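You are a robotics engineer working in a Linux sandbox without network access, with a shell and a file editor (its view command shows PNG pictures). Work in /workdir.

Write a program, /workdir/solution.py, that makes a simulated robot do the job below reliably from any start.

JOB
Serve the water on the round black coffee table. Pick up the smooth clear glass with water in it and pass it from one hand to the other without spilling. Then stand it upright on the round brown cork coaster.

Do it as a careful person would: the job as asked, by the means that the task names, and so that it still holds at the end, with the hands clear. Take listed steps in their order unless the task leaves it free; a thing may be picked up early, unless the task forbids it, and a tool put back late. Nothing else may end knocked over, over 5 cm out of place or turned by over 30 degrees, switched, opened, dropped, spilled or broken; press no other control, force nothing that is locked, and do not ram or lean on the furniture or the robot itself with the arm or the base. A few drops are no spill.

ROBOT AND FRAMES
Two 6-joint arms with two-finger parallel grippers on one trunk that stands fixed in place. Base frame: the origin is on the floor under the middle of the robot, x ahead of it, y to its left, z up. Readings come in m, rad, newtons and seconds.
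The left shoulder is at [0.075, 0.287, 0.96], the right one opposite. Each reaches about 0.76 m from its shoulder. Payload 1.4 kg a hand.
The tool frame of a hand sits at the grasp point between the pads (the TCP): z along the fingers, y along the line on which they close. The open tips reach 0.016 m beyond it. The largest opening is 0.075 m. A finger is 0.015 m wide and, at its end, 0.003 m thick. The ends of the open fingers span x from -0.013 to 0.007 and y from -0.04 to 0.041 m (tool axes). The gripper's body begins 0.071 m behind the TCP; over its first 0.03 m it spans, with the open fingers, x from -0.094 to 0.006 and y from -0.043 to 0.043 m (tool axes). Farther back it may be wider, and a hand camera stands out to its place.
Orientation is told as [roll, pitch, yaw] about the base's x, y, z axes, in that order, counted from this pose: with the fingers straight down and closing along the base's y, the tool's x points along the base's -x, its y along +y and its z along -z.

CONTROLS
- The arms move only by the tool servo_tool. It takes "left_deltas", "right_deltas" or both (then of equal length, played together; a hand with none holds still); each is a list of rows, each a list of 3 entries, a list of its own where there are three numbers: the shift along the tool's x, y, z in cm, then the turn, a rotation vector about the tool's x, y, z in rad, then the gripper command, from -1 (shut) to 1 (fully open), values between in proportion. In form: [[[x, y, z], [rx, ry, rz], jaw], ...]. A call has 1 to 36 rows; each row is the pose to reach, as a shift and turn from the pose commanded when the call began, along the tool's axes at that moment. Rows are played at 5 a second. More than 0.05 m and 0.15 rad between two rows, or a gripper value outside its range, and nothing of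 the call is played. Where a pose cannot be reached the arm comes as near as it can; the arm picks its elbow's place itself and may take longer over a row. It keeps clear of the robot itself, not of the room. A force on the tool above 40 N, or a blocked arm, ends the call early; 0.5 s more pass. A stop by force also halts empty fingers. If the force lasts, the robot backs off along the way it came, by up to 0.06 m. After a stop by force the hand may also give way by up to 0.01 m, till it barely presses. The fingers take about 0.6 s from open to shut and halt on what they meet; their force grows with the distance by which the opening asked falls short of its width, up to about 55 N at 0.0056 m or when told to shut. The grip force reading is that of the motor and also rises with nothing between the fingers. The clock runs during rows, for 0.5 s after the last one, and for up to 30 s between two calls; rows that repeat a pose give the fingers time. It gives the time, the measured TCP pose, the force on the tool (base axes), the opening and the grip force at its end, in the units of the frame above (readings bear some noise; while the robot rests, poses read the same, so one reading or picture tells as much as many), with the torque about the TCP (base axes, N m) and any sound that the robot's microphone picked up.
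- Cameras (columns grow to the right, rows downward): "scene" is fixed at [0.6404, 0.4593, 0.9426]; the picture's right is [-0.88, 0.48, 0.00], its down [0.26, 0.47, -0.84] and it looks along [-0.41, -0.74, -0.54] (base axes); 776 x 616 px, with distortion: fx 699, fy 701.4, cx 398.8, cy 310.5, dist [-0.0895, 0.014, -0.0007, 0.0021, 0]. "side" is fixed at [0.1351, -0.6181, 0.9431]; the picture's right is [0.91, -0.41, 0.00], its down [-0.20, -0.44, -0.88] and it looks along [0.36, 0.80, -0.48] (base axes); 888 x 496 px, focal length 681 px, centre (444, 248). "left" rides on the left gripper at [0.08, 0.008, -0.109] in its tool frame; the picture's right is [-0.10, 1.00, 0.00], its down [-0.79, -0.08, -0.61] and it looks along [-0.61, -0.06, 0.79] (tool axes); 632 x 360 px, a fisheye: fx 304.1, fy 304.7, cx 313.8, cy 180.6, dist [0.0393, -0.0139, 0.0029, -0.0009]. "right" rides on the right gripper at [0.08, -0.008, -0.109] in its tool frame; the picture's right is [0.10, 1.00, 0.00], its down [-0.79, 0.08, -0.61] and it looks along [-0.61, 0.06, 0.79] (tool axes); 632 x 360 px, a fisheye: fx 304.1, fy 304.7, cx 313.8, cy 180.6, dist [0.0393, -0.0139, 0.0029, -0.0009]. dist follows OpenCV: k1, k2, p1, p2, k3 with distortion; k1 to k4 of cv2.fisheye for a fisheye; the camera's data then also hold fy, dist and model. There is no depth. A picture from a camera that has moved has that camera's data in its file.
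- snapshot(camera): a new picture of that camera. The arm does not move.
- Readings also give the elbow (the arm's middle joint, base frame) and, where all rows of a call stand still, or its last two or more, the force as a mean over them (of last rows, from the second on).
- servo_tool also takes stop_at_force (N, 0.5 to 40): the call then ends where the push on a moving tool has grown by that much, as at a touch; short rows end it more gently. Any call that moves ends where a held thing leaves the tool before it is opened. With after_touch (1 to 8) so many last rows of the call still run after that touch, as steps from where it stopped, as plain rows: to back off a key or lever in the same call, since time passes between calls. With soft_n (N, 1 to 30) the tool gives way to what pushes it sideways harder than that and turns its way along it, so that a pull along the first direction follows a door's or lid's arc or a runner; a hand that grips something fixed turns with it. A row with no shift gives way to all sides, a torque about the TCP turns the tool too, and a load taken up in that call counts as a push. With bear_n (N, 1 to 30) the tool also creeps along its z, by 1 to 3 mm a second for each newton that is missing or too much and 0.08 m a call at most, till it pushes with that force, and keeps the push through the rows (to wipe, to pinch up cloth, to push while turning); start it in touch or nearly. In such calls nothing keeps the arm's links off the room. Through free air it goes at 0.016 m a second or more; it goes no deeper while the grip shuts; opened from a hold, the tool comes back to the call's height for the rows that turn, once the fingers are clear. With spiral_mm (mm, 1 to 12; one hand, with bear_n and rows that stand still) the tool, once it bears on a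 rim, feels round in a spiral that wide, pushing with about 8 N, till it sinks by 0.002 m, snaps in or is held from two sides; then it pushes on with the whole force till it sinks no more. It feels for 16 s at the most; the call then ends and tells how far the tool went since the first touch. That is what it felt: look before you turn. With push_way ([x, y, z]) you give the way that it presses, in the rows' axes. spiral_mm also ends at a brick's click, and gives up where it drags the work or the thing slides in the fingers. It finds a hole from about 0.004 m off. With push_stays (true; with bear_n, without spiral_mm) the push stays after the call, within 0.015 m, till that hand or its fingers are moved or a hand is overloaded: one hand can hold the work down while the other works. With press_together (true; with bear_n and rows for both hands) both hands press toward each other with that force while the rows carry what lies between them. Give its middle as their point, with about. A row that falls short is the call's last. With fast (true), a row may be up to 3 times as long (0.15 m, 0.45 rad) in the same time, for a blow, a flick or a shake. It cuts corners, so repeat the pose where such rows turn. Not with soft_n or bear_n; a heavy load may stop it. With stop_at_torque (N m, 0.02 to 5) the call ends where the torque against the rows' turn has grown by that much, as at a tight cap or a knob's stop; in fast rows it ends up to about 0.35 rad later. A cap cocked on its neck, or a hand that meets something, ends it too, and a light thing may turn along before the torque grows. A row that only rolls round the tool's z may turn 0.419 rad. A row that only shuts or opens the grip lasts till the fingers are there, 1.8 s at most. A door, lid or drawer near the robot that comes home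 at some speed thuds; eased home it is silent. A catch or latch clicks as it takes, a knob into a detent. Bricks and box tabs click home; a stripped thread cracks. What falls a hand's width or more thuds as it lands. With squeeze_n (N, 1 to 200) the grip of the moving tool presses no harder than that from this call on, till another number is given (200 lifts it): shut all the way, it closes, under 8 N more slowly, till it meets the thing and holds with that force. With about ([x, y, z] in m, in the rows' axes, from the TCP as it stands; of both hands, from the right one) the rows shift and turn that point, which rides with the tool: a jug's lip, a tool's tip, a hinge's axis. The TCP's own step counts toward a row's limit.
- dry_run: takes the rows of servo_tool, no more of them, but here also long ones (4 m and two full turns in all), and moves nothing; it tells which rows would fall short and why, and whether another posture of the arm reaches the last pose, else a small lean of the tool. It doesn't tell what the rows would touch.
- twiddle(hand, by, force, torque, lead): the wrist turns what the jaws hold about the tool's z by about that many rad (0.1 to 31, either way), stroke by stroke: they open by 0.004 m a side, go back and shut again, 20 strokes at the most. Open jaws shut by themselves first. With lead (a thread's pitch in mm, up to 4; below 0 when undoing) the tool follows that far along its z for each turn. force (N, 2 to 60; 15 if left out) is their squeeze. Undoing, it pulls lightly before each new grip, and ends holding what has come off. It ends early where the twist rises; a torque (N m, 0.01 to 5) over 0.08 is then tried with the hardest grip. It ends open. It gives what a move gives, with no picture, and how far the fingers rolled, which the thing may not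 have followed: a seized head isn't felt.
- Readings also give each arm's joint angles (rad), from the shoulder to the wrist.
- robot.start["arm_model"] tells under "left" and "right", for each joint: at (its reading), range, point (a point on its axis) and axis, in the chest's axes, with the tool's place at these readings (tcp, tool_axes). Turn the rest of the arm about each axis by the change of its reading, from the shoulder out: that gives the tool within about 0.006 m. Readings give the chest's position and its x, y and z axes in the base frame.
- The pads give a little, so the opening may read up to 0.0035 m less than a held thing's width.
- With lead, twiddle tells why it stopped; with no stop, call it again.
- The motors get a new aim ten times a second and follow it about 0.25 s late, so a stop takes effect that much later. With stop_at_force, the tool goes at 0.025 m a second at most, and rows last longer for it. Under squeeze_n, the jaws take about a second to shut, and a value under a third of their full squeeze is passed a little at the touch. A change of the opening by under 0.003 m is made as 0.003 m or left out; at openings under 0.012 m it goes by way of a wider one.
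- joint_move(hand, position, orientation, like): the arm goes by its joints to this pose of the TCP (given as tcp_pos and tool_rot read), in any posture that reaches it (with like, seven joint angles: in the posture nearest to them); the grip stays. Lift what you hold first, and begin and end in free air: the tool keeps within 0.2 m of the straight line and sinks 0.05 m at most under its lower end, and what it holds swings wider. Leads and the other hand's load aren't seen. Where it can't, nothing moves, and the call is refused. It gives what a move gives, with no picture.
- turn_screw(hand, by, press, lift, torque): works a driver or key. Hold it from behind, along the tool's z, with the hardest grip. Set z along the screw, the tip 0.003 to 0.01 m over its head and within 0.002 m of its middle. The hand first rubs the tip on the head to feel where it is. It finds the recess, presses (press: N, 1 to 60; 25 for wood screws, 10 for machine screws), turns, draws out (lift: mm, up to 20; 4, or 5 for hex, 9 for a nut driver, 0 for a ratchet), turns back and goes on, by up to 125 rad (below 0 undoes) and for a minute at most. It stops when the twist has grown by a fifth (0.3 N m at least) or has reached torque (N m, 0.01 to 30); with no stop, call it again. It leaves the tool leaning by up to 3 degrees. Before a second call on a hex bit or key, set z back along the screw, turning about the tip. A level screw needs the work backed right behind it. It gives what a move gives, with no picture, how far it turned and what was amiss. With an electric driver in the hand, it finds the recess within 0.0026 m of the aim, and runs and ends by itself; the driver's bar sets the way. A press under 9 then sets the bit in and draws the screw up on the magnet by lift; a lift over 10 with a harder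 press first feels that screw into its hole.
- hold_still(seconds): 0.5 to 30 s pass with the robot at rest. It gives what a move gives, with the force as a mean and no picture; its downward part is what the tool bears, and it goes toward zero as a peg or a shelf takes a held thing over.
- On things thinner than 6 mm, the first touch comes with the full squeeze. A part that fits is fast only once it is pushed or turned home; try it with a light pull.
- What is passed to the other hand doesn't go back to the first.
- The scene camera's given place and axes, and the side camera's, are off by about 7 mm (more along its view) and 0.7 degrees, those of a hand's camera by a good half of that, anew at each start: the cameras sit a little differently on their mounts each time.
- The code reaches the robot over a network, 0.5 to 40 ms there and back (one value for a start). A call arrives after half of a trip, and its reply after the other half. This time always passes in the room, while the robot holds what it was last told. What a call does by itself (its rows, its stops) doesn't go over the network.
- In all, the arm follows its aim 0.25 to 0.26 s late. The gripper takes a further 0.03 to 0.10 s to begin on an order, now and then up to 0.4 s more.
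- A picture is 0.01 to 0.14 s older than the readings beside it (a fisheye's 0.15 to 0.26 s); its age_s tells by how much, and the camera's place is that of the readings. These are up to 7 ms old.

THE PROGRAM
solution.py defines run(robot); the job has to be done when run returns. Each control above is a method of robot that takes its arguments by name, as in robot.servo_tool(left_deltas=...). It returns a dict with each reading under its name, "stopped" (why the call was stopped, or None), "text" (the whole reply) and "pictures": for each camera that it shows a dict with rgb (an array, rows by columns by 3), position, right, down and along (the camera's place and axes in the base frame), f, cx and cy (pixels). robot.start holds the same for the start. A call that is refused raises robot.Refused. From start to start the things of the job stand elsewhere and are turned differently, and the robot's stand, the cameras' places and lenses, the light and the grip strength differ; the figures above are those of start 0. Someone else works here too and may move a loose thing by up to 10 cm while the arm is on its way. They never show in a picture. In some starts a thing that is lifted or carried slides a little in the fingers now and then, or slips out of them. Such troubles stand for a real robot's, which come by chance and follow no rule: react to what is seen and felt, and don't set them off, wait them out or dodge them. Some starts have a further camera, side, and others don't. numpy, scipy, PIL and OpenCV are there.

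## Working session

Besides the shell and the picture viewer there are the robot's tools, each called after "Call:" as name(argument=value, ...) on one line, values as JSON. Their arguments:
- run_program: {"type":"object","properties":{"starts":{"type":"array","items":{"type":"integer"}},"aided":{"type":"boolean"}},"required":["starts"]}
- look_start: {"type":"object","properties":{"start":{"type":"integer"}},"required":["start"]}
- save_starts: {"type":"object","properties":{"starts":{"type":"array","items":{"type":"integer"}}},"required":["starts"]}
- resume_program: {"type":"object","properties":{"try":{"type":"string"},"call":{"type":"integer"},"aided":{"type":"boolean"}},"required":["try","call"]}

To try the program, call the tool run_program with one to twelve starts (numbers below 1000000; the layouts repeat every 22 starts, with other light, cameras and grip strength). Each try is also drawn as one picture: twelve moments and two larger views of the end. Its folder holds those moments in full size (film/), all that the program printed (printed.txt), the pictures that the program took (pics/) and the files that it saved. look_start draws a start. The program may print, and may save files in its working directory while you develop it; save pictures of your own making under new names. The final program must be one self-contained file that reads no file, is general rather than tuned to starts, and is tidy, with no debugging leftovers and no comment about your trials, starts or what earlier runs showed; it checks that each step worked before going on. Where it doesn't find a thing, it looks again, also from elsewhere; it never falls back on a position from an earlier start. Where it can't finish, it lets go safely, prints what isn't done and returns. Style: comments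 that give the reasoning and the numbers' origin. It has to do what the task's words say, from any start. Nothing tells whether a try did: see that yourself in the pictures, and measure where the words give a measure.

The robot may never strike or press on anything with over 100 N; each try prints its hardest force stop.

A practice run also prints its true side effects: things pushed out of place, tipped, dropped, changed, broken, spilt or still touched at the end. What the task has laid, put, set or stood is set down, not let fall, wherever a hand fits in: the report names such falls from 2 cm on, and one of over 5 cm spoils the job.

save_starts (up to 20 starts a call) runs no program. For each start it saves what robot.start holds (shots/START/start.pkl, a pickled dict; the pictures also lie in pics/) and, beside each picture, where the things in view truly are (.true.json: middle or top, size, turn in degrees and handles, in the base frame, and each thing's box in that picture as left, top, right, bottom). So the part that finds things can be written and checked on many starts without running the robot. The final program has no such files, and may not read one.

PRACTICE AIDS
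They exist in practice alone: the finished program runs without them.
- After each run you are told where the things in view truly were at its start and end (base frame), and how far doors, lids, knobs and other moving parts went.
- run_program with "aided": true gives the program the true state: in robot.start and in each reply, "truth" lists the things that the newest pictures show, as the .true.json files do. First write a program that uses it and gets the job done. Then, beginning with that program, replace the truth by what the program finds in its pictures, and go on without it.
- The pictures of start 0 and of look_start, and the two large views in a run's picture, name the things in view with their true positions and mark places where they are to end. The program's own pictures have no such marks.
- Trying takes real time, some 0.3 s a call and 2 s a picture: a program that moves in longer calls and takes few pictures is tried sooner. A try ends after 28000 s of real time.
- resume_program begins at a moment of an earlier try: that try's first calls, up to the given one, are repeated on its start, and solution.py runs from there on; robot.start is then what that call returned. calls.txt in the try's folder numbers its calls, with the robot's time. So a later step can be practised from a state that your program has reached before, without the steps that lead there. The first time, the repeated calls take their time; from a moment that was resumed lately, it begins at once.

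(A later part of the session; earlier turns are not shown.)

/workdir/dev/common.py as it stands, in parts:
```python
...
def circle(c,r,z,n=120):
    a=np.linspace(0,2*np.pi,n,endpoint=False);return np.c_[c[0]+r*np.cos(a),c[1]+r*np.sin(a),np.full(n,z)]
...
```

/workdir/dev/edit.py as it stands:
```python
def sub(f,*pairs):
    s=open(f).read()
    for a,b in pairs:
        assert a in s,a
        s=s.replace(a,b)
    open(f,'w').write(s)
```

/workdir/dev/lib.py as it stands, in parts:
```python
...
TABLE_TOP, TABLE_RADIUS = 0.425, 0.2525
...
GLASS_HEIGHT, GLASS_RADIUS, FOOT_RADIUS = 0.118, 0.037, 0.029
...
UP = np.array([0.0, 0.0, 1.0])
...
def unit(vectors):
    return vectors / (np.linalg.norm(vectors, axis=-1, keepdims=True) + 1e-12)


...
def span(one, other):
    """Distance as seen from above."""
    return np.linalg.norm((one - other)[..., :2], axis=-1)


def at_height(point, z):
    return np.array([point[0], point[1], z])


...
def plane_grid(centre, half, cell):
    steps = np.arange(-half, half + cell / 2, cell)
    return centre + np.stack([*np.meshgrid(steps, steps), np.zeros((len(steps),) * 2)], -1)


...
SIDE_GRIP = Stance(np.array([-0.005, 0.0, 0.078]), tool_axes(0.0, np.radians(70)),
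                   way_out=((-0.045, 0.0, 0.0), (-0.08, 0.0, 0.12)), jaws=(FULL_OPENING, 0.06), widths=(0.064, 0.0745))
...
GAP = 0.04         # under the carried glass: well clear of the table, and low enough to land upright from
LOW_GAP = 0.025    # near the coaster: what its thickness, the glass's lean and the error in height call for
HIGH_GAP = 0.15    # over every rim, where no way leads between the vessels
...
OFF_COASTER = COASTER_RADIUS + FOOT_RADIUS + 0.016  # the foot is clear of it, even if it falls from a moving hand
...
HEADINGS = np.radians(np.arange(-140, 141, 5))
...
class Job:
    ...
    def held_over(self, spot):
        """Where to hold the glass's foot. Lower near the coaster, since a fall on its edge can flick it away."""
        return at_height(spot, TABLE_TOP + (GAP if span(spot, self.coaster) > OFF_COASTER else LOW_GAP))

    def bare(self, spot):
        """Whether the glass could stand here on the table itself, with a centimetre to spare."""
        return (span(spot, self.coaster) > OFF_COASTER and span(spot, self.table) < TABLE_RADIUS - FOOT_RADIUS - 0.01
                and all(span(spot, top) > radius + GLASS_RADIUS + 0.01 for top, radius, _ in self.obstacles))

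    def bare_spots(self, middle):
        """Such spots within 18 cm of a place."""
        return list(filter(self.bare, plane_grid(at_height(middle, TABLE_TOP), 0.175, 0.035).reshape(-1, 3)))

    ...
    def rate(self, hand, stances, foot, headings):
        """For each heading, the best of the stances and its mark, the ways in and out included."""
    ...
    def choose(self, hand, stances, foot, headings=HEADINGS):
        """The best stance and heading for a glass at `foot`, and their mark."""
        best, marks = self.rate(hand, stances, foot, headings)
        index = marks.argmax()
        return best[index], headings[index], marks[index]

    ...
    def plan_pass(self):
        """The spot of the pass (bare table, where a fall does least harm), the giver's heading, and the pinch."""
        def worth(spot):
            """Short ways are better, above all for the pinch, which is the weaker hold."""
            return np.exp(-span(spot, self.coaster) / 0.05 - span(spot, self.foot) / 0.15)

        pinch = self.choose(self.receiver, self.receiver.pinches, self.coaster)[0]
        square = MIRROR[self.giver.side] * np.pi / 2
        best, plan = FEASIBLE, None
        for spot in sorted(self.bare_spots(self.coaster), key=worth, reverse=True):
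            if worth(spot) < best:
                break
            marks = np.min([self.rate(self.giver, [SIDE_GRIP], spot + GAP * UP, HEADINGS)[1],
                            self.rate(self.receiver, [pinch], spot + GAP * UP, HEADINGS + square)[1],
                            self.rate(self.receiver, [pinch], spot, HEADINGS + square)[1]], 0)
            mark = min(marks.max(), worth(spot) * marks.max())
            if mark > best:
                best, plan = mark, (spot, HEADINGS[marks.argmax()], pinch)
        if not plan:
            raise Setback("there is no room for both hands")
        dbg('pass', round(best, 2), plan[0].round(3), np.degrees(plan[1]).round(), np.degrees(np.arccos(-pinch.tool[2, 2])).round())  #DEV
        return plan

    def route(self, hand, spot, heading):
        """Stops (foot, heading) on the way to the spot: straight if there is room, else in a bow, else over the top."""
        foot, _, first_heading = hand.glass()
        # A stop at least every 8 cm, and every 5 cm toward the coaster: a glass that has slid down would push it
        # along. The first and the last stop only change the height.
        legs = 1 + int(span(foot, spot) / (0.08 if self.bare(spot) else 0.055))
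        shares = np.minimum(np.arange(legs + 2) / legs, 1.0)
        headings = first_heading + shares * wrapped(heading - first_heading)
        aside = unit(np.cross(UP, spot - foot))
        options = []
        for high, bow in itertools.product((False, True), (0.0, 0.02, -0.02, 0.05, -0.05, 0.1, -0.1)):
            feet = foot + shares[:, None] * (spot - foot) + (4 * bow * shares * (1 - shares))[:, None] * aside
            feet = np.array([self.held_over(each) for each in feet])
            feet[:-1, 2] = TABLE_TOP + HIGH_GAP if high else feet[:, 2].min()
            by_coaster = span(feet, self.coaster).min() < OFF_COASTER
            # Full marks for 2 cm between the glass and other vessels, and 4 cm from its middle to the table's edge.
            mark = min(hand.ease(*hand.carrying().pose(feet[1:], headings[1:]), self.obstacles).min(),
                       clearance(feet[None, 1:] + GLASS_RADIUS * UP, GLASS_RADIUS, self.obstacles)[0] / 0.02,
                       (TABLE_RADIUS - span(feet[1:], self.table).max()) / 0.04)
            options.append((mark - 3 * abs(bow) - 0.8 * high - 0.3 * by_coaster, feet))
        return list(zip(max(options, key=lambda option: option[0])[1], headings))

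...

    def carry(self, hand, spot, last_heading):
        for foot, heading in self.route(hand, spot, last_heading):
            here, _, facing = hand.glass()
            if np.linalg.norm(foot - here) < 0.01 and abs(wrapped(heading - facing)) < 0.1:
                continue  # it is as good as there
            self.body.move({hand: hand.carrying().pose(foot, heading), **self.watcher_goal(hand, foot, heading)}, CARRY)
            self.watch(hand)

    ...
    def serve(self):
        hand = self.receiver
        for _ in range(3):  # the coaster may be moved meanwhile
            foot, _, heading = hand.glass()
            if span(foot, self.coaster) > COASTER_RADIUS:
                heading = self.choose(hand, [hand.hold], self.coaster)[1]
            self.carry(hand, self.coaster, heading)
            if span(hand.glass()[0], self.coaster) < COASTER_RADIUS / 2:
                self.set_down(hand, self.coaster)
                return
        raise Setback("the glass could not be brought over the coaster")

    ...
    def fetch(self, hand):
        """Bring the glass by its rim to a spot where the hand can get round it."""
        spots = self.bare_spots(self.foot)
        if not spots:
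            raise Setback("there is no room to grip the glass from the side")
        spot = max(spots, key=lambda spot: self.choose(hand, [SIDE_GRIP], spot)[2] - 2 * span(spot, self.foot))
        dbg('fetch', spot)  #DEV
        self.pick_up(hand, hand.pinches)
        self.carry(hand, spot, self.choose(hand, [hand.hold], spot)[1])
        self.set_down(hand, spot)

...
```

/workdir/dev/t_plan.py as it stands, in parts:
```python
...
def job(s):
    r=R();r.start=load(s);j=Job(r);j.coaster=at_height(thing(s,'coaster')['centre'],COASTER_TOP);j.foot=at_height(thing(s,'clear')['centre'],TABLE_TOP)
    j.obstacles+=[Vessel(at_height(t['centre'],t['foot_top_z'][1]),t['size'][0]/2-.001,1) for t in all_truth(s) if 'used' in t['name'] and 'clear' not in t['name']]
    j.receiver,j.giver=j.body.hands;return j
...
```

```bash
cd /workdir/dev; cat t_plan2.py t_plan.py; cat build.sh; diff v2/p5_job.py p5_job.py; cat p2_rims.py p3_fit.py
```

```text
from t_plan import *
import lib
lib.dbg=lambda *a,**k:None
for s in range(22):
    j=job(s);t=time.process_time();spot,h2,p=j.plan_pass();t1=time.process_time();g,h,m=j.choose(j.giver,[SIDE_GRIP],j.foot)
    H=np.array([h2]);mg=j.rate(j.giver,[SIDE_GRIP],spot+GAP*UP,H)[1][0];mr=j.rate(j.receiver,[p],spot+GAP*UP,H-np.pi/2)[1][0]
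    o=''
    for hand,st,f,hh,goal,h3 in((j.giver,SIDE_GRIP,j.foot,h,spot,h2),(j.receiver,p,spot,h2-np.pi/2,j.coaster,j.choose(j.receiver,[p],j.coaster)[1])):
        hand.grip=hand.hold=st;hand.joints=hand.linkage.inverse(*st.pose(j.held_over(f),hh),hand.linkage.home)[0]
        o+=' | '+' '.join('%.0f/%.0f'%(1000*span(x,j.coaster),1000*(x[2]-TABLE_TOP)) for x,_ in j.route(hand,goal,h3))+' h %.0f>%.0f'%(np.degrees(hh),np.degrees(h3))
    print('%2d'%s,j.foot[:2].round(2),j.coaster[:2].round(2),'off',(spot-j.coaster)[:2].round(3),'way %.2f edge %.2f mg %.2f mr %.2f ln %.0f'%(span(spot,j.foot),TABLE_RADIUS-span(spot,j.table),mg,mr,ln(p)),o,'%.1f'%(t1-t))
import time
from common import *;from lib import *
class R: pass
def job(s):
    r=R();r.start=load(s);j=Job(r);j.coaster=at_height(thing(s,'coaster')['centre'],COASTER_TOP);j.foot=at_height(thing(s,'clear')['centre'],TABLE_TOP)
    j.obstacles+=[Vessel(at_height(t['centre'],t['foot_top_z'][1]),t['size'][0]/2-.001,1) for t in all_truth(s) if 'used' in t['name'] and 'clear' not in t['name']]
    j.receiver,j.giver=j.body.hands;return j
ln=lambda g:np.degrees(np.arccos(-g.tool[2,2]))
if __name__=='__main__':
  for s in range(22):
    j=job(s);t=time.process_time();g,h,m=j.choose(j.giver,[SIDE_GRIP],j.foot);j.giver.grip=g;t1=time.process_time()
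    spot,h2,p=j.plan_pass();m2=0;t2=time.process_time();o=''
    for hand,f,hh in ((j.receiver,j.foot,h),(j.receiver,spot,h2),(j.giver,spot,h2-np.pi/2)):
        st,h3,m3=j.choose(hand,LOOKOUTS,f,hh-MIRROR[hand.side]*np.radians(np.arange(80,161,5)));o+=' | %2.0f %4.0f %5.2f'%(ln(st),np.degrees(h3),m3)
    print('%2d'%s,j.foot[:2].round(2),'\tpick ln %2.0f h %3.0f m %.2f | pass %s off %.2f h %3.0f ln %2.0f m %.2f'%(ln(g),np.degrees(h),m,spot[:2].round(2),span(spot,j.coaster),np.degrees(h2),ln(p),m2),o,'%.2f %.2f %.2f'%(t1-t,t2-t1,time.process_time()-t2))
#!/bin/sh
cd /workdir/dev
cat p1_base.py p2_rims.py p3_fit.py p4_hand.py p5_job.py > lib.py
if [ "$1" = final ]; then grep -v '#DEV' lib.py > ../solution.py; else cat lib.py wrap.py > ../solution.py; fi
echo "def note(*a,**k): pass
dbg=print" >> lib.py
python -m py_compile ../solution.py
6c6,7
< GAP = 0.04         # under the carried glass: clear of table and coaster, and low enough to land upright from
---
> GAP = 0.04         # under the carried glass: well clear of the table, and low enough to land upright from
> LOW_GAP = 0.025    # near the coaster: what its thickness, the glass's lean and the error in height call for
10c11
< OFF_COASTER = COASTER_RADIUS + FOOT_RADIUS
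---
> OFF_COASTER = COASTER_RADIUS + FOOT_RADIUS + 0.016  # the foot is clear of it, even if it falls from a moving hand
84a86,89
>     def held_over(self, spot):
>         """Where to hold the glass's foot. Lower near the coaster, since a fall on its edge can flick it away."""
>         return at_height(spot, TABLE_TOP + (GAP if span(spot, self.coaster) > OFF_COASTER else LOW_GAP))
> 
91,93c96,97
<         """Such spots within 18 cm of a place, the nearest first."""
<         spots = filter(self.bare, plane_grid(middle, 0.18, 0.045).reshape(-1, 3))
<         return sorted(spots, key=lambda spot: span(spot, middle))
---
>         """Such spots within 18 cm of a place."""
>         return list(filter(self.bare, plane_grid(at_height(middle, TABLE_TOP), 0.175, 0.035).reshape(-1, 3)))
173c177,181
<         """The spot of the pass, the giver's heading there, and the receiver's pinch."""
---
>         """The spot of the pass (bare table, where a fall does least harm), the giver's heading, and the pinch."""
>         def worth(spot):
>             """Short ways are better, above all for the pinch, which is the weaker hold."""
>             return np.exp(-span(spot, self.coaster) / 0.05 - span(spot, self.foot) / 0.15)
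> 
177,179c185,186
<         for spot in [self.coaster, *self.bare_spots(self.coaster)]:
<             worth = np.exp(-span(spot, self.coaster) / 0.05)  # the pinch is the weaker hold, so its way is kept short
<             if worth < best:
---
>         for spot in sorted(self.bare_spots(self.coaster), key=worth, reverse=True):
>             if worth(spot) < best:
184c191
<             mark = min(marks.max(), worth * marks.max())
---
>             mark = min(marks.max(), worth(spot) * marks.max())
195,198c202,205
<         length = span(foot, spot)
<         # A stop every 8 cm, and two at the coaster's edge, on which a glass that has slid down would catch.
<         remaining = np.array([0.41, 0.33, 0.25, 0.17, 0.09, 0.045])
<         shares = np.r_[1 - remaining[remaining < length - 0.025] / length, 1.0]
---
>         # A stop at least every 8 cm, and every 5 cm toward the coaster: a glass that has slid down would push it
>         # along. The first and the last stop only change the height.
>         legs = 1 + int(span(foot, spot) / (0.08 if self.bare(spot) else 0.055))
>         shares = np.minimum(np.arange(legs + 2) / legs, 1.0)
202c209
<         for gap, bow in itertools.product((GAP, HIGH_GAP), (0.0, 0.04, -0.04, 0.1, -0.1)):
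---
>         for high, bow in itertools.product((False, True), (0.0, 0.02, -0.02, 0.05, -0.05, 0.1, -0.1)):
204c211,213
<             feet[:, 2] = TABLE_TOP + gap
---
>             feet = np.array([self.held_over(each) for each in feet])
>             feet[:-1, 2] = TABLE_TOP + HIGH_GAP if high else feet[:, 2].min()
>             by_coaster = span(feet, self.coaster).min() < OFF_COASTER
206,209c215,218
<             mark = min(hand.ease(*hand.carrying().pose(feet, headings), self.obstacles).min(),
<                        clearance(feet[None] + GLASS_RADIUS * UP, GLASS_RADIUS, self.obstacles)[0] / 0.02,
<                        (TABLE_RADIUS - span(feet, self.table).max()) / 0.04)
<             options.append((mark - 3 * abs(bow) - 0.8 * (gap > GAP), feet))
---
>             mark = min(hand.ease(*hand.carrying().pose(feet[1:], headings[1:]), self.obstacles).min(),
>                        clearance(feet[None, 1:] + GLASS_RADIUS * UP, GLASS_RADIUS, self.obstacles)[0] / 0.02,
>                        (TABLE_RADIUS - span(feet[1:], self.table).max()) / 0.04)
>             options.append((mark - 3 * abs(bow) - 0.8 * high - 0.3 * by_coaster, feet))
238c247
<         body.move({hand: grip.pose(at_height(self.foot, TABLE_TOP + GAP), heading)}, CARRY)
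---
>         body.move({hand: grip.pose(self.held_over(self.foot), heading)}, CARRY)
250a260,262
>             here, _, facing = hand.glass()
>             if np.linalg.norm(foot - here) < 0.01 and abs(wrapped(heading - facing)) < 0.1:
>                 continue  # it is as good as there
278a291
>         body.settle(receiver)
347c360
<         spots = self.bare_spots(at_height(self.foot, TABLE_TOP))
---
>         spots = self.bare_spots(self.foot)


# ---------------------------------------------------------------------------------------------- finding things
# Each picture is redrawn as a map of a level plane. Only what truly lies in that plane falls on the same cells
# from every camera, so circles of a known radius and height stand out once the pictures' votes are added up.

Vessel = namedtuple("Vessel", "top radius votes")  # an upright cylinder: the middle of its rim, and how sure it is

# Measured rims: height over the table, radius, and the least votes (a flawless ring in every picture gets 1;
# clutter gets about 0.1). Height and radius together tell the smooth clear glass from the others.
RIMS = [(0.1185, RIM_RADIUS, 0.16),  # the clear glass on the table
        (0.1245, RIM_RADIUS, 0.16),  # the clear glass on the coaster
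        (0.122, 0.0445, 0.14),       # the ribbed, tinted glasses, whose rims are the faintest
        (0.078, 0.0315, 0.25)]       # the paper cups


def plane_grid(centre, half, cell):
    steps = np.arange(-half, half + cell / 2, cell)
    return centre + np.stack([*np.meshgrid(steps, steps), np.zeros((len(steps),) * 2)], -1)


def peak(grid, votes):
    index = np.unravel_index(votes.argmax(), votes.shape)
    return grid[index].copy(), votes[index]


def ring_kernel(radius, width):
    """Weights on a ring (sizes in cells), and the angle of each cell about its middle."""
    steps = np.arange(-int(radius + 3 * width), int(radius + 3 * width) + 1)
    x, y = np.meshgrid(steps, steps)
    ring = np.exp(-0.5 * ((np.hypot(x, y) - radius) / width) ** 2)
    return (ring / ring.sum()).astype(np.float32), np.arctan2(y, x).astype(np.float32)


def gather(image, kernel):
    return cv2.filter2D(image, -1, kernel, borderType=cv2.BORDER_CONSTANT)


def pooled(ballots):
    """The mean votes of the pictures that have a place in view. One or two alone cannot tell a circle's height."""
    votes, seen = np.sum(ballots, 0)
    return votes / np.maximum(seen, 0.6 * len(ballots))


def ridge_field(image, floor):
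    """Per pixel, the direction across a thin light line as (cos, sin) of the doubled angle; fades under `floor`."""
    down, right = np.gradient(image)
    (down_down, down_right), right_right = np.gradient(down), np.gradient(right, axis=1)
    field = np.dstack([down_down - right_right, -2 * down_right]) * (down_down + right_right < 0)[..., None]
    return field / (np.linalg.norm(field, axis=-1, keepdims=True) + floor)


def disc_votes(view, grid, radius, blur):
    """For each cell: how much warmer (red over blue) a disc round it is than outside, and how much is in view."""
    cell = grid[0, 1, 0] - grid[0, 0, 0]
    pixels = view.project(grid)
    seen = view.inside(pixels).astype(np.float32)
    warmth = np.clip(blurred(view.rgb[..., 0] - view.rgb[..., 2], 1.0), 15, 55) / 40  # table below, cork above
    image = blurred(sample(warmth, pixels), blur / cell)
    down, right = np.gradient(image) * seen * np.float32(np.sqrt(2 * np.pi) * blur / cell)
    ring, angle = ring_kernel(radius / cell, 0.7)
    return -gather(right, ring * np.cos(angle)) - gather(down, ring * np.sin(angle)), gather(seen, ring)


def find_table(views):
    """The middle of the table top, anywhere in front of the robot. The blur allows for the cameras' errors."""
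    grid = plane_grid(np.array([0.55, 0.0, TABLE_TOP]), 0.7, 0.008)
    return peak(grid, -np.mean([disc_votes(view, grid, TABLE_RADIUS, 0.016)[0] for view in views], 0))[0]


def find_coaster(views, table, blur=0.004):
    """The middle of the coaster's top, and its votes."""
    grid = plane_grid(at_height(table, COASTER_TOP), TABLE_RADIUS + 0.02, 0.003)
    votes = pooled([disc_votes(view, grid, COASTER_RADIUS, blur) for view in views])
    return peak(grid, votes * (span(grid, table) < TABLE_RADIUS - 0.02))


def rim_votes(view, grid, radius):
    """For each cell: how much of a thin light ring shows round it, and how much of that ring is in view."""
    cell = grid[0, 1, 0] - grid[0, 0, 0]
    pixels = view.project(grid)
    # Green and blue leave the warm floor and the cork dark; the logarithm takes out the exposure.
    image = blurred(np.log(view.rgb[..., 1] + view.rgb[..., 2] + 20), 0.7)
    seen = view.inside(pixels).astype(np.float32)
    field = ridge_field(blurred(sample(image, pixels), 0.7), 0.015) * seen[..., None]
    ring, angle = ring_kernel(radius / cell, 0.6)
    votes = gather(field[..., 0], ring * np.cos(2 * angle)) + gather(field[..., 1], ring * np.sin(2 * angle))
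    return votes, gather(seen, ring)


def find_vessels(views, table):
    """All glasses and cups that stand on the table, the surest first."""
    rims = []
    for height, radius, least in RIMS:
        grid = plane_grid(table + height * UP, TABLE_RADIUS + 0.02, 0.0015)
        votes = pooled([rim_votes(view, grid, radius) for view in views])
        for _ in range(3):
            rim = Vessel(peak(grid, votes)[0], radius, votes.max())
            votes[span(grid, rim.top) < 0.05] = 0
            if rim.votes > least and span(rim.top, table) < TABLE_RADIUS:
                rims.append(rim)
    return distinct(sorted(rims, key=lambda rim: -rim.votes))


def distinct(vessels):
    """No two vessels can stand less than a cup's width apart: of such, keep the first."""
    kept = []
    for vessel in vessels:
        if all(span(vessel.top, other.top) > 0.06 for other in kept):
            kept.append(vessel)
    return kept


# --------------------------------------------------------------------------------------- the pose of the glass

# The measured outline of the clear glass: depth under the rim, radius.
PROFILE = np.array([(0.0, 0.0362), (0.012, GLASS_RADIUS), (0.03, GLASS_RADIUS), (0.068, 0.0345), (0.1, 0.0315),
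                    (0.116, FOOT_RADIUS)])


def outline_fields(view):
    """Directions across edges and across thin lines, as doubled angles. Glass is faint, so contrast counts little."""
    image = blurred(np.log(view.rgb + 20), 1.0)
    down, right = np.gradient(image, axis=(0, 1))
    edges = np.dstack([(right ** 2 - down ** 2).sum(-1), (2 * right * down).sum(-1)])
    edges /= np.linalg.norm(edges, axis=-1, keepdims=True) + 0.001
    # The rim is lighter than a dark background and darker than a light one: take its distance from the median.
    lines = np.abs(image - np.log(cv2.medianBlur(view.data["rgb"], 13) + np.float32(20))).sum(-1)
    return edges, ridge_field(blurred(lines, 1.3), 0.006)


def agreement(view, field, lines):
    """How well each line in space runs along the field's edges, from -1 to 1."""
    pixels = view.project(lines)
    x, y = np.moveaxis(unit(np.diff(pixels, axis=1)), -1, 0)
    middles = (pixels[:, 1:] + pixels[:, :-1]) / 2
    found = sample(field, middles)
    return ((found[..., 0] * (y * y - x * x) - found[..., 1] * 2 * x * y) * view.inside(middles)).mean(1)


def glass_lines(eye, rims, axes):
    """For many poses of the glass: its rim, its two side outlines and the front of its foot, as seen from `eye`."""
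    rims, axes = rims[:, None], axes[:, None]
    height = np.sum((eye - rims) * axes, -1, keepdims=True)
    toward = eye - rims - height * axes
    distance = np.linalg.norm(toward, axis=-1, keepdims=True)
    toward = toward / distance
    across = np.cross(axes, toward)

    def at(depth, radius, angle):
        return rims - depth * axes + radius * (np.cos(angle) * toward + np.sin(angle) * across)

    depths = np.linspace(0.002, 0.112, 15)[:, None]
    radii = np.interp(depths, *PROFILE.T)
    taper = -np.gradient(radii, depths[:, 0], axis=0)
    grazing = np.arccos(np.clip((radii + taper * (height + depths)) / distance, -1, 1))
    return (at(0.0, RIM_RADIUS, np.linspace(-np.pi, np.pi, 41)[:, None]), at(depths, radii, grazing),
            at(depths, radii, -grazing), at(*PROFILE[-1], np.linspace(-1.1, 1.1, 9)[:, None]))


def fit_glass(views, rim, axis, low, high, tilt):
    """The middle of the rim, the axis and the score (1 at best) of the pose that fits the pictures best.

    It is sought from rim + low to rim + high and within `tilt` of the axis, by differential evolution on ever
    sharper pictures, since reflections and things behind the glass make many false peaks.
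    """
    def poses(guesses):
        return guesses[..., :3], unit(np.insert(guesses[..., 3:], 2, 1.0, axis=-1))

    def score(guesses, fields):
        total = 0.0
        for view, (edges, ridges) in zip(views, fields):
            ring, one_wall, other_wall, foot = glass_lines(view.position, *poses(guesses))
            total += (0.5 * agreement(view, ridges, ring) + 0.2 * agreement(view, edges, one_wall)  # by their lengths
                      + 0.2 * agreement(view, edges, other_wall) + 0.1 * agreement(view, edges, foot))
        return total / len(views)

    rng = np.random.default_rng(0)
    low, high = np.r_[rim + low, axis[:2] - tilt], np.r_[rim + high, axis[:2] + tilt]
    sharp = [outline_fields(view) for view in views]
    guesses = rng.uniform(low, high, (3000, 5))
    for blur, count in ((3.5, 200), (2.0, 100), (0.8, 50)):
        fields = [[blurred(field, blur) for field in pair] for pair in sharp]
        scores = score(guesses, fields)
        best = np.argsort(-scores)[:count]
        guesses, scores = guesses[best], scores[best]
        for _ in range(15):
            one, other = guesses[rng.integers(count, size=(2, count))]
            leaders = guesses[np.argsort(-scores)[rng.integers(count // 5, size=count)]]
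            bred = np.clip(guesses + rng.uniform(0.2, 0.9, (count, 1)) * (leaders - guesses + one - other), low, high)
            bred_scores = score(bred, fields)
            guesses[bred_scores > scores] = bred[bred_scores > scores]
            scores = np.maximum(bred_scores, scores)
    return *poses(guesses[scores.argmax()]), scores.max()
```

```bash
cd /workdir/dev; sed -i 's/^    j=job(s);t=time.process_time();spot,h2,p=j.plan_pass();/    j=job(s);t=time.process_time()\n    try: spot,h2,p=j.plan_pass()\n    except Setback as e: print(s,e);continue\n    /' t_plan2.py; ./build.sh; time python t_plan2.py; cat common.py; cat wrap.py
```

```text
 0 [ 0.47 -0.22] [ 0.47 -0.02] off [0.    0.105] way 0.31 edge 0.10 mg 0.92 mr 0.99 ln 25  | 203/25 126/25 49/25 28/25 105/25 105/40 h 50>65 | 105/25 52/25 0/25 0/25 h -25>-65 2.4
 1 [ 0.46 -0.02] [0.56 0.06] off [-0.07 -0.07] way 0.03 edge 0.11 mg 0.97 mr 0.89 ln 25  | 125/40 99/40 99/40 h 70>65 | 99/25 49/25 0/25 0/25 h -25>-5 0.2
 2 [ 0.39 -0.11] [0.37 0.03] off [ 0.07 -0.07] way 0.08 edge 0.16 mg 0.96 mr 0.57 ln 25  | 135/40 111/40 99/40 99/40 h 75>70 | 99/25 49/25 0/25 0/25 h -20>-45 0.9
 3 [ 0.48 -0.13] [0.44 0.06] off [ 0.07 -0.07] way 0.12 edge 0.17 mg 0.97 mr 0.91 ln 25  | 189/40 139/40 99/40 99/40 h 60>65 | 99/25 50/25 0/25 0/25 h -25>-35 0.6
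 4 [ 0.52 -0.09] [ 0.41 -0.02] off [0.07 0.07] way 0.14 edge 0.08 mg 0.92 mr 0.97 ln 25  | 127/25 89/25 99/25 99/40 h 60>65 | 99/25 49/25 0/25 0/25 h -25>-45 1.1
 5 [ 0.53 -0.16] [ 0.4  -0.07] off [0.07 0.07] way 0.16 edge 0.11 mg 0.97 mr 0.74 ln 25  | 155/40 130/40 110/40 99/40 99/40 h 50>70 | 99/25 49/25 0/25 0/25 h -20>-50 1.7
 6 [ 0.46 -0.2 ] [ 0.49 -0.01] off [-0.07 -0.07] way 0.13 edge 0.05 mg 0.83 mr 0.36 ln 25  | 193/40 139/40 99/40 99/40 h 55>70 | 99/25 49/25 0/25 0/25 h -20>-35 1.8
 7 [ 0.56 -0.15] [0.49 0.04] off [-0.035 -0.105] way 0.13 edge 0.04 mg 0.88 mr 0.71 ln 25  | 201/40 148/40 111/40 111/40 h 45>65 | 111/25 74/25 37/25 0/25 0/25 h -25>-35 1.1
 8 [ 0.44 -0.12] [0.5  0.05] off [-0.035 -0.105] way 0.07 edge 0.14 mg 0.97 mr 0.77 ln 25  | 183/40 111/40 111/40 h 65>65 | 111/25 74/25 37/25 0/25 0/25 h -25>-70 0.4
 9 [ 0.47 -0.09] [0.53 0.03] off [-0.07 -0.07] way 0.05 edge 0.07 mg 0.64 mr 0.77 ln 25  | 131/40 99/40 99/40 h 65>65 | 99/25 49/25 0/25 0/25 h -25>-30 0.5
10 [ 0.38 -0.01] [0.47 0.08] off [ 0.    -0.105] way 0.09 edge 0.17 mg 0.74 mr 0.85 ln 25  | 134/40 110/40 105/40 105/40 h 80>65 | 105/25 53/25 0/25 0/25 h -25>-80 0.8
11 [ 0.5  -0.03] [0.43 0.07] off [ 0.07 -0.07] way 0.04 edge 0.17 mg 0.98 mr 0.99 ln 25  | 122/40 99/40 99/40 h 65>60 | 99/25 49/25 0/25 0/25 h -30>-35 0.2
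12 [ 0.57 -0.06] [0.46 0.04] off [ 0.    -0.105] way 0.11 edge 0.07 mg 0.96 mr 0.73 ln 25  | 144/40 114/40 105/40 105/40 h 45>65 | 105/25 53/25 0/25 0/25 h -25>-55 1.0
13 [0.4  0.12] [0.37 0.24] off [ 0.035 -0.105] way 0.02 edge 0.16 mg 0.98 mr 0.91 ln 25  | 128/40 111/40 111/40 h 80>75 | 111/25 74/25 37/25 0/25 0/25 h -15>-10 0.6
14 [ 0.58 -0.  ] [0.42 0.05] off [ 0.07 -0.07] way 0.09 edge 0.15 mg 0.97 mr 0.88 ln 25  | 165/40 129/40 99/40 99/40 h 30>65 | 99/25 49/25 0/25 0/25 h -25>-35 0.4
15 [ 0.49 -0.23] [0.42 0.04] off [ 0.035 -0.105] way 0.16 edge 0.14 mg 0.81 mr 0.70 ln 25  | 272/40 218/40 164/40 111/40 111/40 h 50>65 | 111/25 74/25 37/25 0/25 0/25 h -25>-40 0.6
16 there is no room for both hands
17 [ 0.38 -0.04] [0.5  0.03] off [-0.07 -0.07] way 0.06 edge 0.12 mg 0.80 mr 0.56 ln 25  | 146/40 99/40 99/40 h 80>70 | 99/25 49/25 0/25 0/25 h -20>-40 0.7
18 [ 0.3  -0.09] [ 0.39 -0.02] off [0.035 0.105] way 0.22 edge 0.05 mg 0.65 mr 0.90 ln 25  | 119/25 54/25 47/25 111/25 111/40 h 90>70 | 111/25 76/25 41/25 0/25 0/25 h -20>-95 1.6
19 [ 0.54 -0.03] [0.57 0.14] off [-0.035 -0.105] way 0.06 edge 0.09 mg 0.97 mr 0.98 ln 25  | 169/40 111/40 111/40 h 55>65 | 111/25 74/25 37/25 0/25 0/25 h -25>-20 0.3
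20 [ 0.52 -0.06] [0.55 0.08] off [-0.07 -0.07] way 0.08 edge 0.09 mg 0.97 mr 0.92 ln 25  | 142/40 99/40 99/40 h 55>65 | 99/25 49/25 0/25 0/25 h -25>-25 0.4
21 [ 0.49 -0.17] [0.45 0.04] off [ 0.    -0.105] way 0.11 edge 0.11 mg 0.60 mr 0.69 ln 25  | 208/40 156/40 105/40 105/40 h 55>65 | 105/25 53/25 0/25 0/25 h -25>-35 1.0
import pickle, json, glob, os, numpy as np
def load(s):
    return pickle.load(open(f'/workdir/shots/{s}/start.pkl','rb'))
def truth(s):
    out={}
    for f in glob.glob(f'/workdir/shots/{s}/pics/*.true.json'):
        for t in json.load(open(f))['things']:
            out[(t['name'],tuple(t['centre']))]=t
    return list(out.values())
import cv2
def project(p,P):
    R=np.array([p['right'],p['down'],p['along']]);q=(np.asarray(P,float)-p['position'])@R.T
    fy=p.get('fy',p['f']);k=p.get('dist');m=p.get('model')
    if m=='fisheye':
        r=np.hypot(q[...,0],q[...,1])+1e-12;t=np.arctan2(r,q[...,2]);td=t*(1+k[0]*t**2+k[1]*t**4+k[2]*t**6+k[3]*t**8)
        x,y=q[...,0]*td/r,q[...,1]*td/r
    else:
        x,y=q[...,0]/q[...,2],q[...,1]/q[...,2]
        if k is not None:
            r2=x*x+y*y;g=1+k[0]*r2+k[1]*r2**2+k[4]*r2**3
            x,y=x*g+2*k[2]*x*y+k[3]*(r2+2*x*x),y*g+k[2]*(r2+2*y*y)+2*k[3]*x*y
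    return np.stack([p['f']*x+p['cx'],fy*y+p['cy']],-1)
def thing(s,name):
    return [t for t in truth(s) if name in t['name']][0]
def circle(c,r,z,n=120):
    a=np.linspace(0,2*np.pi,n,endpoint=False);return np.c_[c[0]+r*np.cos(a),c[1]+r*np.sin(a),np.full(n,z)]
def dots(im,uv,col=(255,0,0),k=1):
    for u,v in (np.asarray(uv).reshape(-1,2)+.5)*k-.5:
        if 0<=u<im.shape[1]-1 and 0<=v<im.shape[0]-1: im[int(round(v)),int(round(u))]=col
def bright(im,g=.7): return (255*(im/255)**g).astype(np.uint8)
def all_truth(s):
    out={}
    for k in (s%22,s%22+22,s%22+44,s%22+66):
        for t in truth(k): out[(t['name'],round(t['centre'][0],2),round(t['centre'][1],2))]=t
    return list(out.values())


import pickle as _pickle, time as _time, traceback as _tb
_LOG = []
class _Robot:
    def __init__(s, r):
        s._r = r; s.start = r.start; s.Refused = r.Refused; _LOG.clear(); _LOG.append(('start', {}, r.start, ''))
    def __getattr__(s, name):
        def call(**kw):
            d = getattr(s._r, name)(**kw)
            _LOG.append((name, kw, d, '>'.join(f.name for f in _tb.extract_stack()[-8:-1])))
            return d
        return call
def note(tag, **kw): _LOG.append(('note', kw, {}, tag))
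import builtins as _b, io as _io
def dbg(*a, **k):
    f = _io.StringIO(); _b.print(*a, **k, file=f); _LOG.append(('note', {'text': f.getvalue()}, {}, 'print'))
def print(*a, **k):
    dbg(*a, **k); _b.print(sum(x[0] != 'note' for x in _LOG) - 1, *a, **k)
_run = run
def run(robot):
    t = _time.process_time()
    try: _run(_Robot(robot))
    finally:
        _pickle.dump(_LOG, open('log.pkl', 'wb'))
        print('cpu %.0f' % (_time.process_time() - t))
real	0m26.315s
user	0m26.286s
sys	0m0.192s
```

```bash
cd /workdir/dev; cat > t_p16.py <<'E'
from t_plan import *
import sys,lib
lib.dbg=lambda *a,**k:None
import matplotlib; matplotlib.use('Agg')
E
python -c "import matplotlib" ; cat > t_p16.py <<'E'
from t_plan import *
import sys,lib
lib.dbg=lambda *a,**k:None
ims=[]
for s in map(int,sys.argv[1:]):
    j=job(s);im=np.zeros((560,560,3),np.uint8)+40
    P=lambda p:(int(280-1000*(p[1]-j.table[1])),int(280-1000*(p[0]-j.table[0])))
    cv2.circle(im,P(j.table),252,(0,0,0),-1);cv2.circle(im,P(j.coaster),50,(60,120,180),-1);cv2.circle(im,P(j.foot),37,(255,200,200),2)
    for o in j.obstacles[1:]: cv2.circle(im,P(o.top),int(1000*o.radius),(200,200,200),2)
    pinch=j.choose(j.receiver,j.receiver.pinches,j.coaster)[0]
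    for spot in filter(j.bare,plane_grid(at_height(j.coaster,TABLE_TOP),.21,.03).reshape(-1,3)):
        m=np.min([j.rate(j.giver,[SIDE_GRIP],spot+GAP*UP,HEADINGS)[1],j.rate(j.receiver,[pinch],spot+GAP*UP,HEADINGS-np.pi/2)[1],j.rate(j.receiver,[pinch],spot,HEADINGS-np.pi/2)[1]],0).max()
        cv2.putText(im,'%.0f'%(10*max(m,-.9)),(P(spot)[0]-8,P(spot)[1]+4),0,.4,(0,255,0) if m>0 else (0,0,255))
    cv2.putText(im,str(s)+str(j.table[:2].round(2)),(5,20),0,.6,(255,255,255));ims.append(im)
while len(ims)%3: ims.append(ims[0]*0)
cv2.imwrite('/tmp/p.png',np.vstack([np.hstack(ims[i:i+3]) for i in range(0,len(ims),3)]))
E
time python t_p16.py 16 0 4 6 7 18
```

```text
Traceback (most recent call last):
  File "<string>", line 1, in <module>
    import matplotlib
ModuleNotFoundError: No module named 'matplotlib'

real	0m38.595s
user	0m38.634s
sys	0m0.132s
```

View /tmp/p.png

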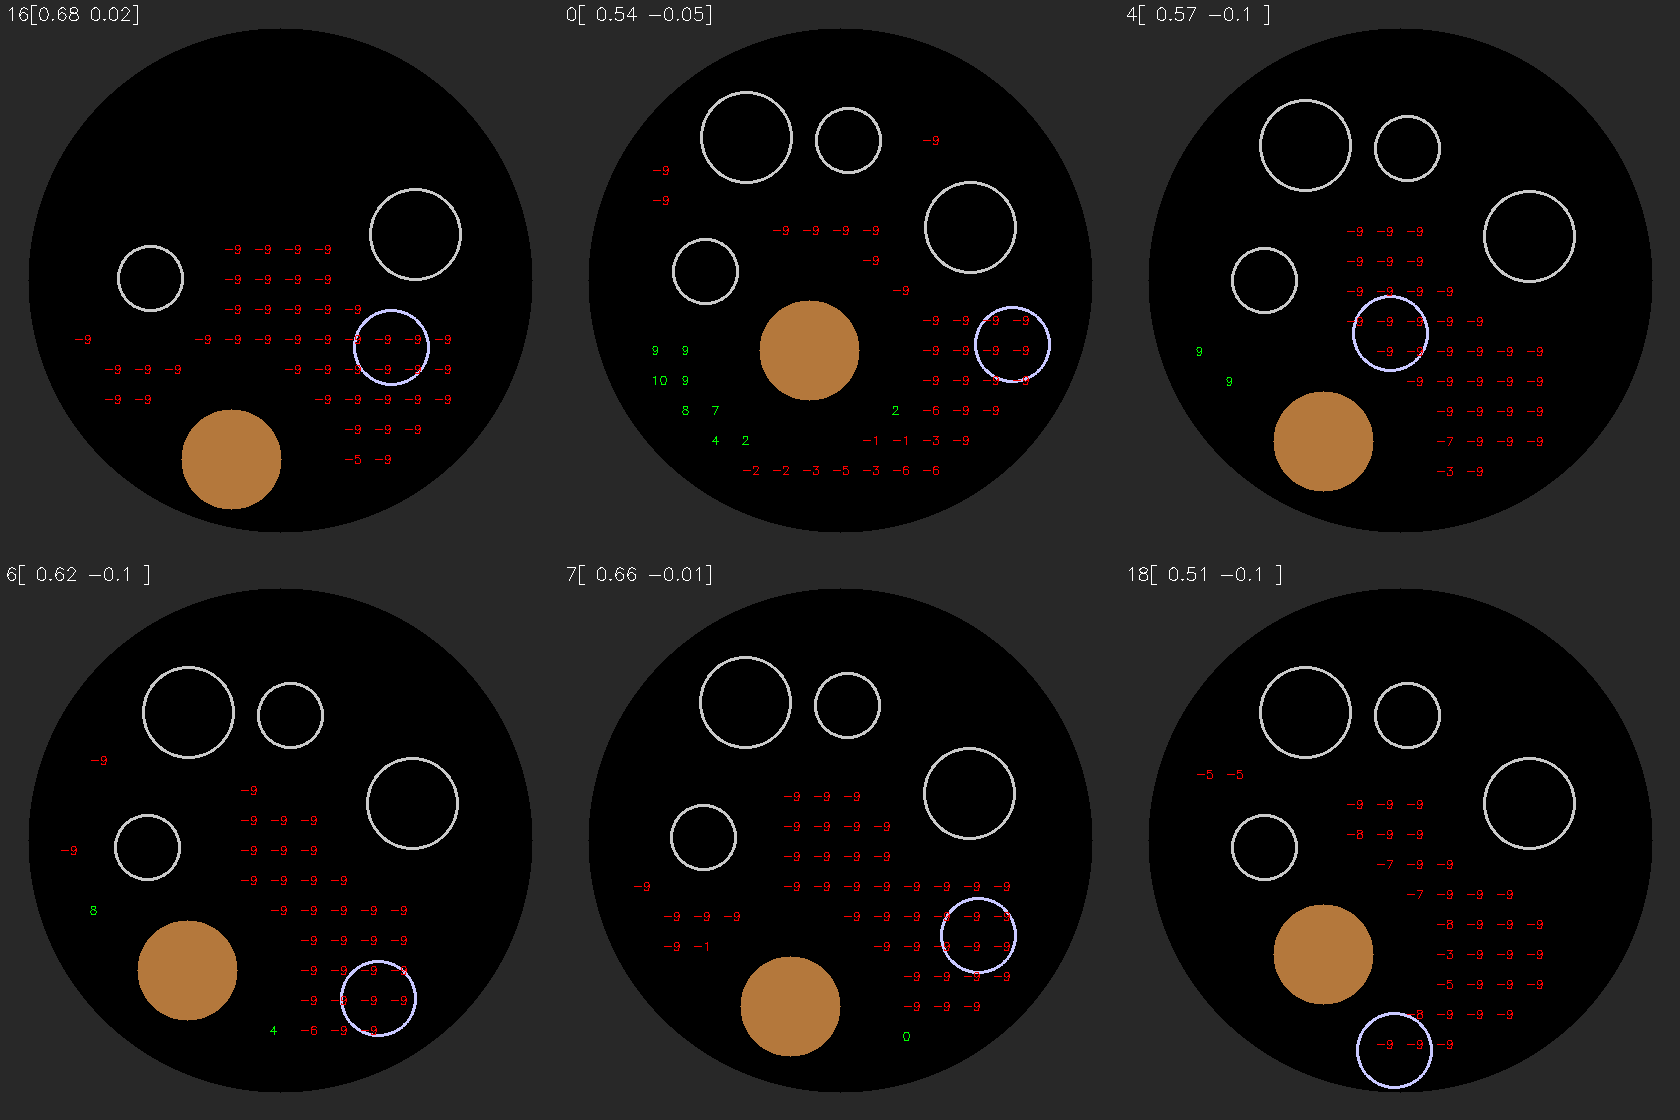

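```bash
cd /workdir/dev; cat edit.py; python - <<'E'
from edit import sub
sub('p5_job.py',
('''        """The spot of the pass (bare table, where a fall does least harm), the giver's heading, and the pinch."""
        def worth(spot):
            """Short ways are better, above all for the pinch, which is the weaker hold."""
            return np.exp(-span(spot, self.coaster) / 0.05 - span(spot, self.foot) / 0.15)
''','''        """Where the glass's foot is held for the pass, the giver's heading there, and the receiver's pinch."""
        def worth(spot):
            """Short ways are better, above all for the pinch, which is the weaker hold.

            A fall does least harm away from the edges of coaster and table. A spot that keeps the giver off both
            wins over the coaster itself as long as it leaves the arms about half as much room.
            """
            off_edges = (span(np.linspace(self.foot, spot), self.coaster).min() > OFF_COASTER
                         and span(spot, self.table) < TABLE_RADIUS - 2 * FOOT_RADIUS)
            return np.exp(-span(spot, self.coaster) / 0.05 - span(spot, self.foot) / 0.15) * (1 if off_edges else 0.1)
'''),
('''        for spot in sorted(self.bare_spots(self.coaster), key=worth, reverse=True):
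            if worth(spot) < best:
                break
            marks = np.min([self.rate(self.giver, [SIDE_GRIP], spot + GAP * UP, HEADINGS)[1],
                            self.rate(self.receiver, [pinch], spot + GAP * UP, HEADINGS + square)[1],
''','''        for spot in sorted([self.coaster, *self.bare_spots(self.coaster)], key=worth, reverse=True):
            if worth(spot) < best:
                break
            held = at_height(spot, TABLE_TOP + GAP)
            marks = np.min([self.rate(self.giver, [SIDE_GRIP], held, HEADINGS)[1],
                            self.rate(self.receiver, [pinch], held, HEADINGS + square)[1],
'''),
("best, plan = mark, (spot, HEADINGS[marks.argmax()], pinch)","best, plan = mark, (held, HEADINGS[marks.argmax()], pinch)"),
('''    def route(self, hand, spot, heading):
        """Stops (foot, heading) on the way to the spot: straight if there is room, else in a bow, else over the top."""''',
'''    def route(self, hand, goal, heading):
        """Stops (foot, heading) on the way to the goal: straight if there is room, else in a bow, else over the top."""'''),
("legs = 1 + int(span(foot, spot) / (0.08 if self.bare(spot) else 0.055))","legs = 1 + int(span(foot, goal) / (0.08 if self.bare(goal) else 0.056))"),
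("aside = unit(np.cross(UP, spot - foot))","aside = unit(np.cross(UP, goal - foot))"),
('''            feet = foot + shares[:, None] * (spot - foot) + (4 * bow * shares * (1 - shares))[:, None] * aside
            feet = np.array([self.held_over(each) for each in feet])
            feet[:-1, 2] = TABLE_TOP + HIGH_GAP if high else feet[:, 2].min()
            by_coaster = span(feet, self.coaster).min() < OFF_COASTER
''','''            feet = foot + shares[:, None] * (goal - foot) + (4 * bow * shares * (1 - shares))[:, None] * aside
            by_coaster = span(feet, self.coaster).min() < OFF_COASTER
            feet[:-1, 2] = TABLE_TOP + (HIGH_GAP if high else LOW_GAP if by_coaster else GAP)
'''),
('''    def carry(self, hand, spot, last_heading):
        for foot, heading in self.route(hand, spot, last_heading):''','''    def carry(self, hand, goal, last_heading):
        for foot, heading in self.route(hand, goal, last_heading):'''),
("            self.carry(hand, self.coaster, heading)\n","            self.carry(hand, self.held_over(self.coaster), heading)\n"),
("self.carry(hand, spot, self.choose(hand, [hand.hold], spot)[1])","self.carry(hand, self.held_over(spot), self.choose(hand, [hand.hold], spot)[1])"),
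)
E
sed -i 's/spot+GAP\*UP/spot/g; s/(j.receiver,p,spot,h2-np.pi\/2,j.coaster,/(j.receiver,p,spot,h2-np.pi\/2,j.held_over(j.coaster),/; s/st.pose(j.held_over(f),hh)/st.pose(j.held_over(f) if st is SIDE_GRIP else f,hh)/' t_plan2.py; ./build.sh; grep -v '#DEV' lib.py | awk 'length>120'; time python t_plan2.py
```

```text
def sub(f,*pairs):
    s=open(f).read()
    for a,b in pairs:
        assert a in s,a
        s=s.replace(a,b)
    open(f,'w').write(s)
 0 [ 0.47 -0.22] [ 0.47 -0.02] off [-0.07 -0.07] way 0.15 edge 0.11 mg 0.24 mr 0.22 ln 25  | 203/40 140/40 99/40 99/40 h 50>70 | 99/25 49/25 0/25 0/25 h -20>-65 3.6
 1 [ 0.46 -0.02] [0.56 0.06] off [-0.07 -0.07] way 0.03 edge 0.11 mg 0.97 mr 0.89 ln 25  | 125/40 99/40 99/40 h 70>65 | 99/25 49/25 0/25 0/25 h -25>-5 0.4
 2 [ 0.39 -0.11] [0.37 0.03] off [ 0.07 -0.07] way 0.08 edge 0.16 mg 0.96 mr 0.57 ln 25  | 135/40 111/40 99/40 99/40 h 75>70 | 99/25 49/25 0/25 0/25 h -20>-45 1.3
 3 [ 0.48 -0.13] [0.44 0.06] off [ 0.07 -0.07] way 0.12 edge 0.17 mg 0.97 mr 0.91 ln 25  | 189/40 139/40 99/40 99/40 h 60>65 | 99/25 50/25 0/25 0/25 h -25>-35 0.7
 4 [ 0.52 -0.09] [ 0.41 -0.02] off [0. 0.] way 0.13 edge 0.07 mg 0.96 mr 0.29 ln 25  | 127/25 85/25 42/25 0/25 0/40 h 60>75 | 0/25 0/25 0/25 h -15>-45 3.2
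 5 [ 0.53 -0.16] [ 0.4  -0.07] off [0.07  0.105] way 0.20 edge 0.08 mg 0.91 mr 0.83 ln 25  | 155/40 113/40 100/40 126/40 126/40 h 50>70 | 126/25 84/25 42/25 0/25 0/25 h -20>-50 3.8
 6 [ 0.46 -0.2 ] [ 0.49 -0.01] off [0. 0.] way 0.19 edge 0.09 mg 0.97 mr 0.90 ln 25  | 193/25 145/25 97/25 48/25 0/25 0/40 h 55>65 | 0/25 0/25 0/25 h -25>-35 1.7
 7 [ 0.56 -0.15] [0.49 0.04] off [0. 0.] way 0.20 edge 0.08 mg 0.98 mr 0.96 ln 25  | 201/25 151/25 100/25 50/25 0/25 0/40 h 45>65 | 0/25 0/25 0/25 h -25>-35 2.2
 8 [ 0.44 -0.12] [0.5  0.05] off [-0.035 -0.105] way 0.07 edge 0.14 mg 0.97 mr 0.77 ln 25  | 183/40 111/40 111/40 h 65>65 | 111/25 55/25 0/25 0/25 h -25>-70 0.7
 9 [ 0.47 -0.09] [0.53 0.03] off [-0.07 -0.07] way 0.05 edge 0.07 mg 0.64 mr 0.77 ln 25  | 131/40 99/40 99/40 h 65>65 | 99/25 49/25 0/25 0/25 h -25>-30 0.9
10 [ 0.38 -0.01] [0.47 0.08] off [ 0.    -0.105] way 0.09 edge 0.17 mg 0.74 mr 0.85 ln 25  | 134/40 110/40 105/40 105/40 h 80>65 | 105/25 53/25 0/25 0/25 h -25>-80 1.5
11 [ 0.5  -0.03] [0.43 0.07] off [ 0.07 -0.07] way 0.04 edge 0.17 mg 0.98 mr 0.99 ln 25  | 122/40 99/40 99/40 h 65>60 | 99/25 49/25 0/25 0/25 h -30>-35 0.4
12 [ 0.57 -0.06] [0.46 0.04] off [ 0.    -0.105] way 0.11 edge 0.07 mg 0.96 mr 0.73 ln 25  | 144/40 114/40 105/40 105/40 h 45>65 | 105/25 53/25 0/25 0/25 h -25>-55 1.7
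13 [0.4  0.12] [0.37 0.24] off [ 0.035 -0.105] way 0.02 edge 0.16 mg 0.98 mr 0.91 ln 25  | 128/40 111/40 111/40 h 80>75 | 111/25 55/25 0/25 0/25 h -15>-10 0.6
14 [ 0.58 -0.  ] [0.42 0.05] off [ 0.07 -0.07] way 0.09 edge 0.15 mg 0.97 mr 0.88 ln 25  | 165/40 129/40 99/40 99/40 h 30>65 | 99/25 49/25 0/25 0/25 h -25>-35 0.7
15 [ 0.49 -0.23] [0.42 0.04] off [ 0.035 -0.105] way 0.16 edge 0.14 mg 0.81 mr 0.70 ln 25  | 272/40 218/40 164/40 111/40 111/40 h 50>65 | 111/25 55/25 0/25 0/25 h -25>-40 1.2
16 [ 0.62 -0.09] [0.5  0.07] off [0. 0.] way 0.20 edge 0.07 mg 0.99 mr 1.00 ln 25  | 195/25 146/25 98/25 49/25 0/25 0/40 h 20>60 | 0/25 0/25 0/25 h -30>-30 2.7
17 [ 0.38 -0.04] [0.5  0.03] off [-0.07 -0.07] way 0.06 edge 0.12 mg 0.80 mr 0.56 ln 25  | 146/40 99/40 99/40 h 80>70 | 99/25 49/25 0/25 0/25 h -20>-40 1.5
18 [ 0.3  -0.09] [ 0.39 -0.02] off [0. 0.] way 0.12 edge 0.11 mg 0.34 mr 0.22 ln 25  | 119/25 80/25 40/25 0/25 0/40 h 90>75 | 0/25 0/25 0/25 h -15>-95 2.3
19 [ 0.54 -0.03] [0.57 0.14] off [-0.035 -0.105] way 0.06 edge 0.09 mg 0.97 mr 0.98 ln 25  | 169/40 111/40 111/40 h 55>65 | 111/25 55/25 0/25 0/25 h -25>-20 0.5
20 [ 0.52 -0.06] [0.55 0.08] off [-0.07 -0.07] way 0.08 edge 0.09 mg 0.97 mr 0.92 ln 25  | 142/40 99/40 99/40 h 55>65 | 99/25 49/25 0/25 0/25 h -25>-25 0.6
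21 [ 0.49 -0.17] [0.45 0.04] off [ 0.    -0.105] way 0.11 edge 0.11 mg 0.60 mr 0.69 ln 25  | 208/40 156/40 105/40 105/40 h 55>65 | 105/25 53/25 0/25 0/25 h -25>-35 1.3
real	0m41.248s
user	0m40.931s
sys	0m0.269s
```

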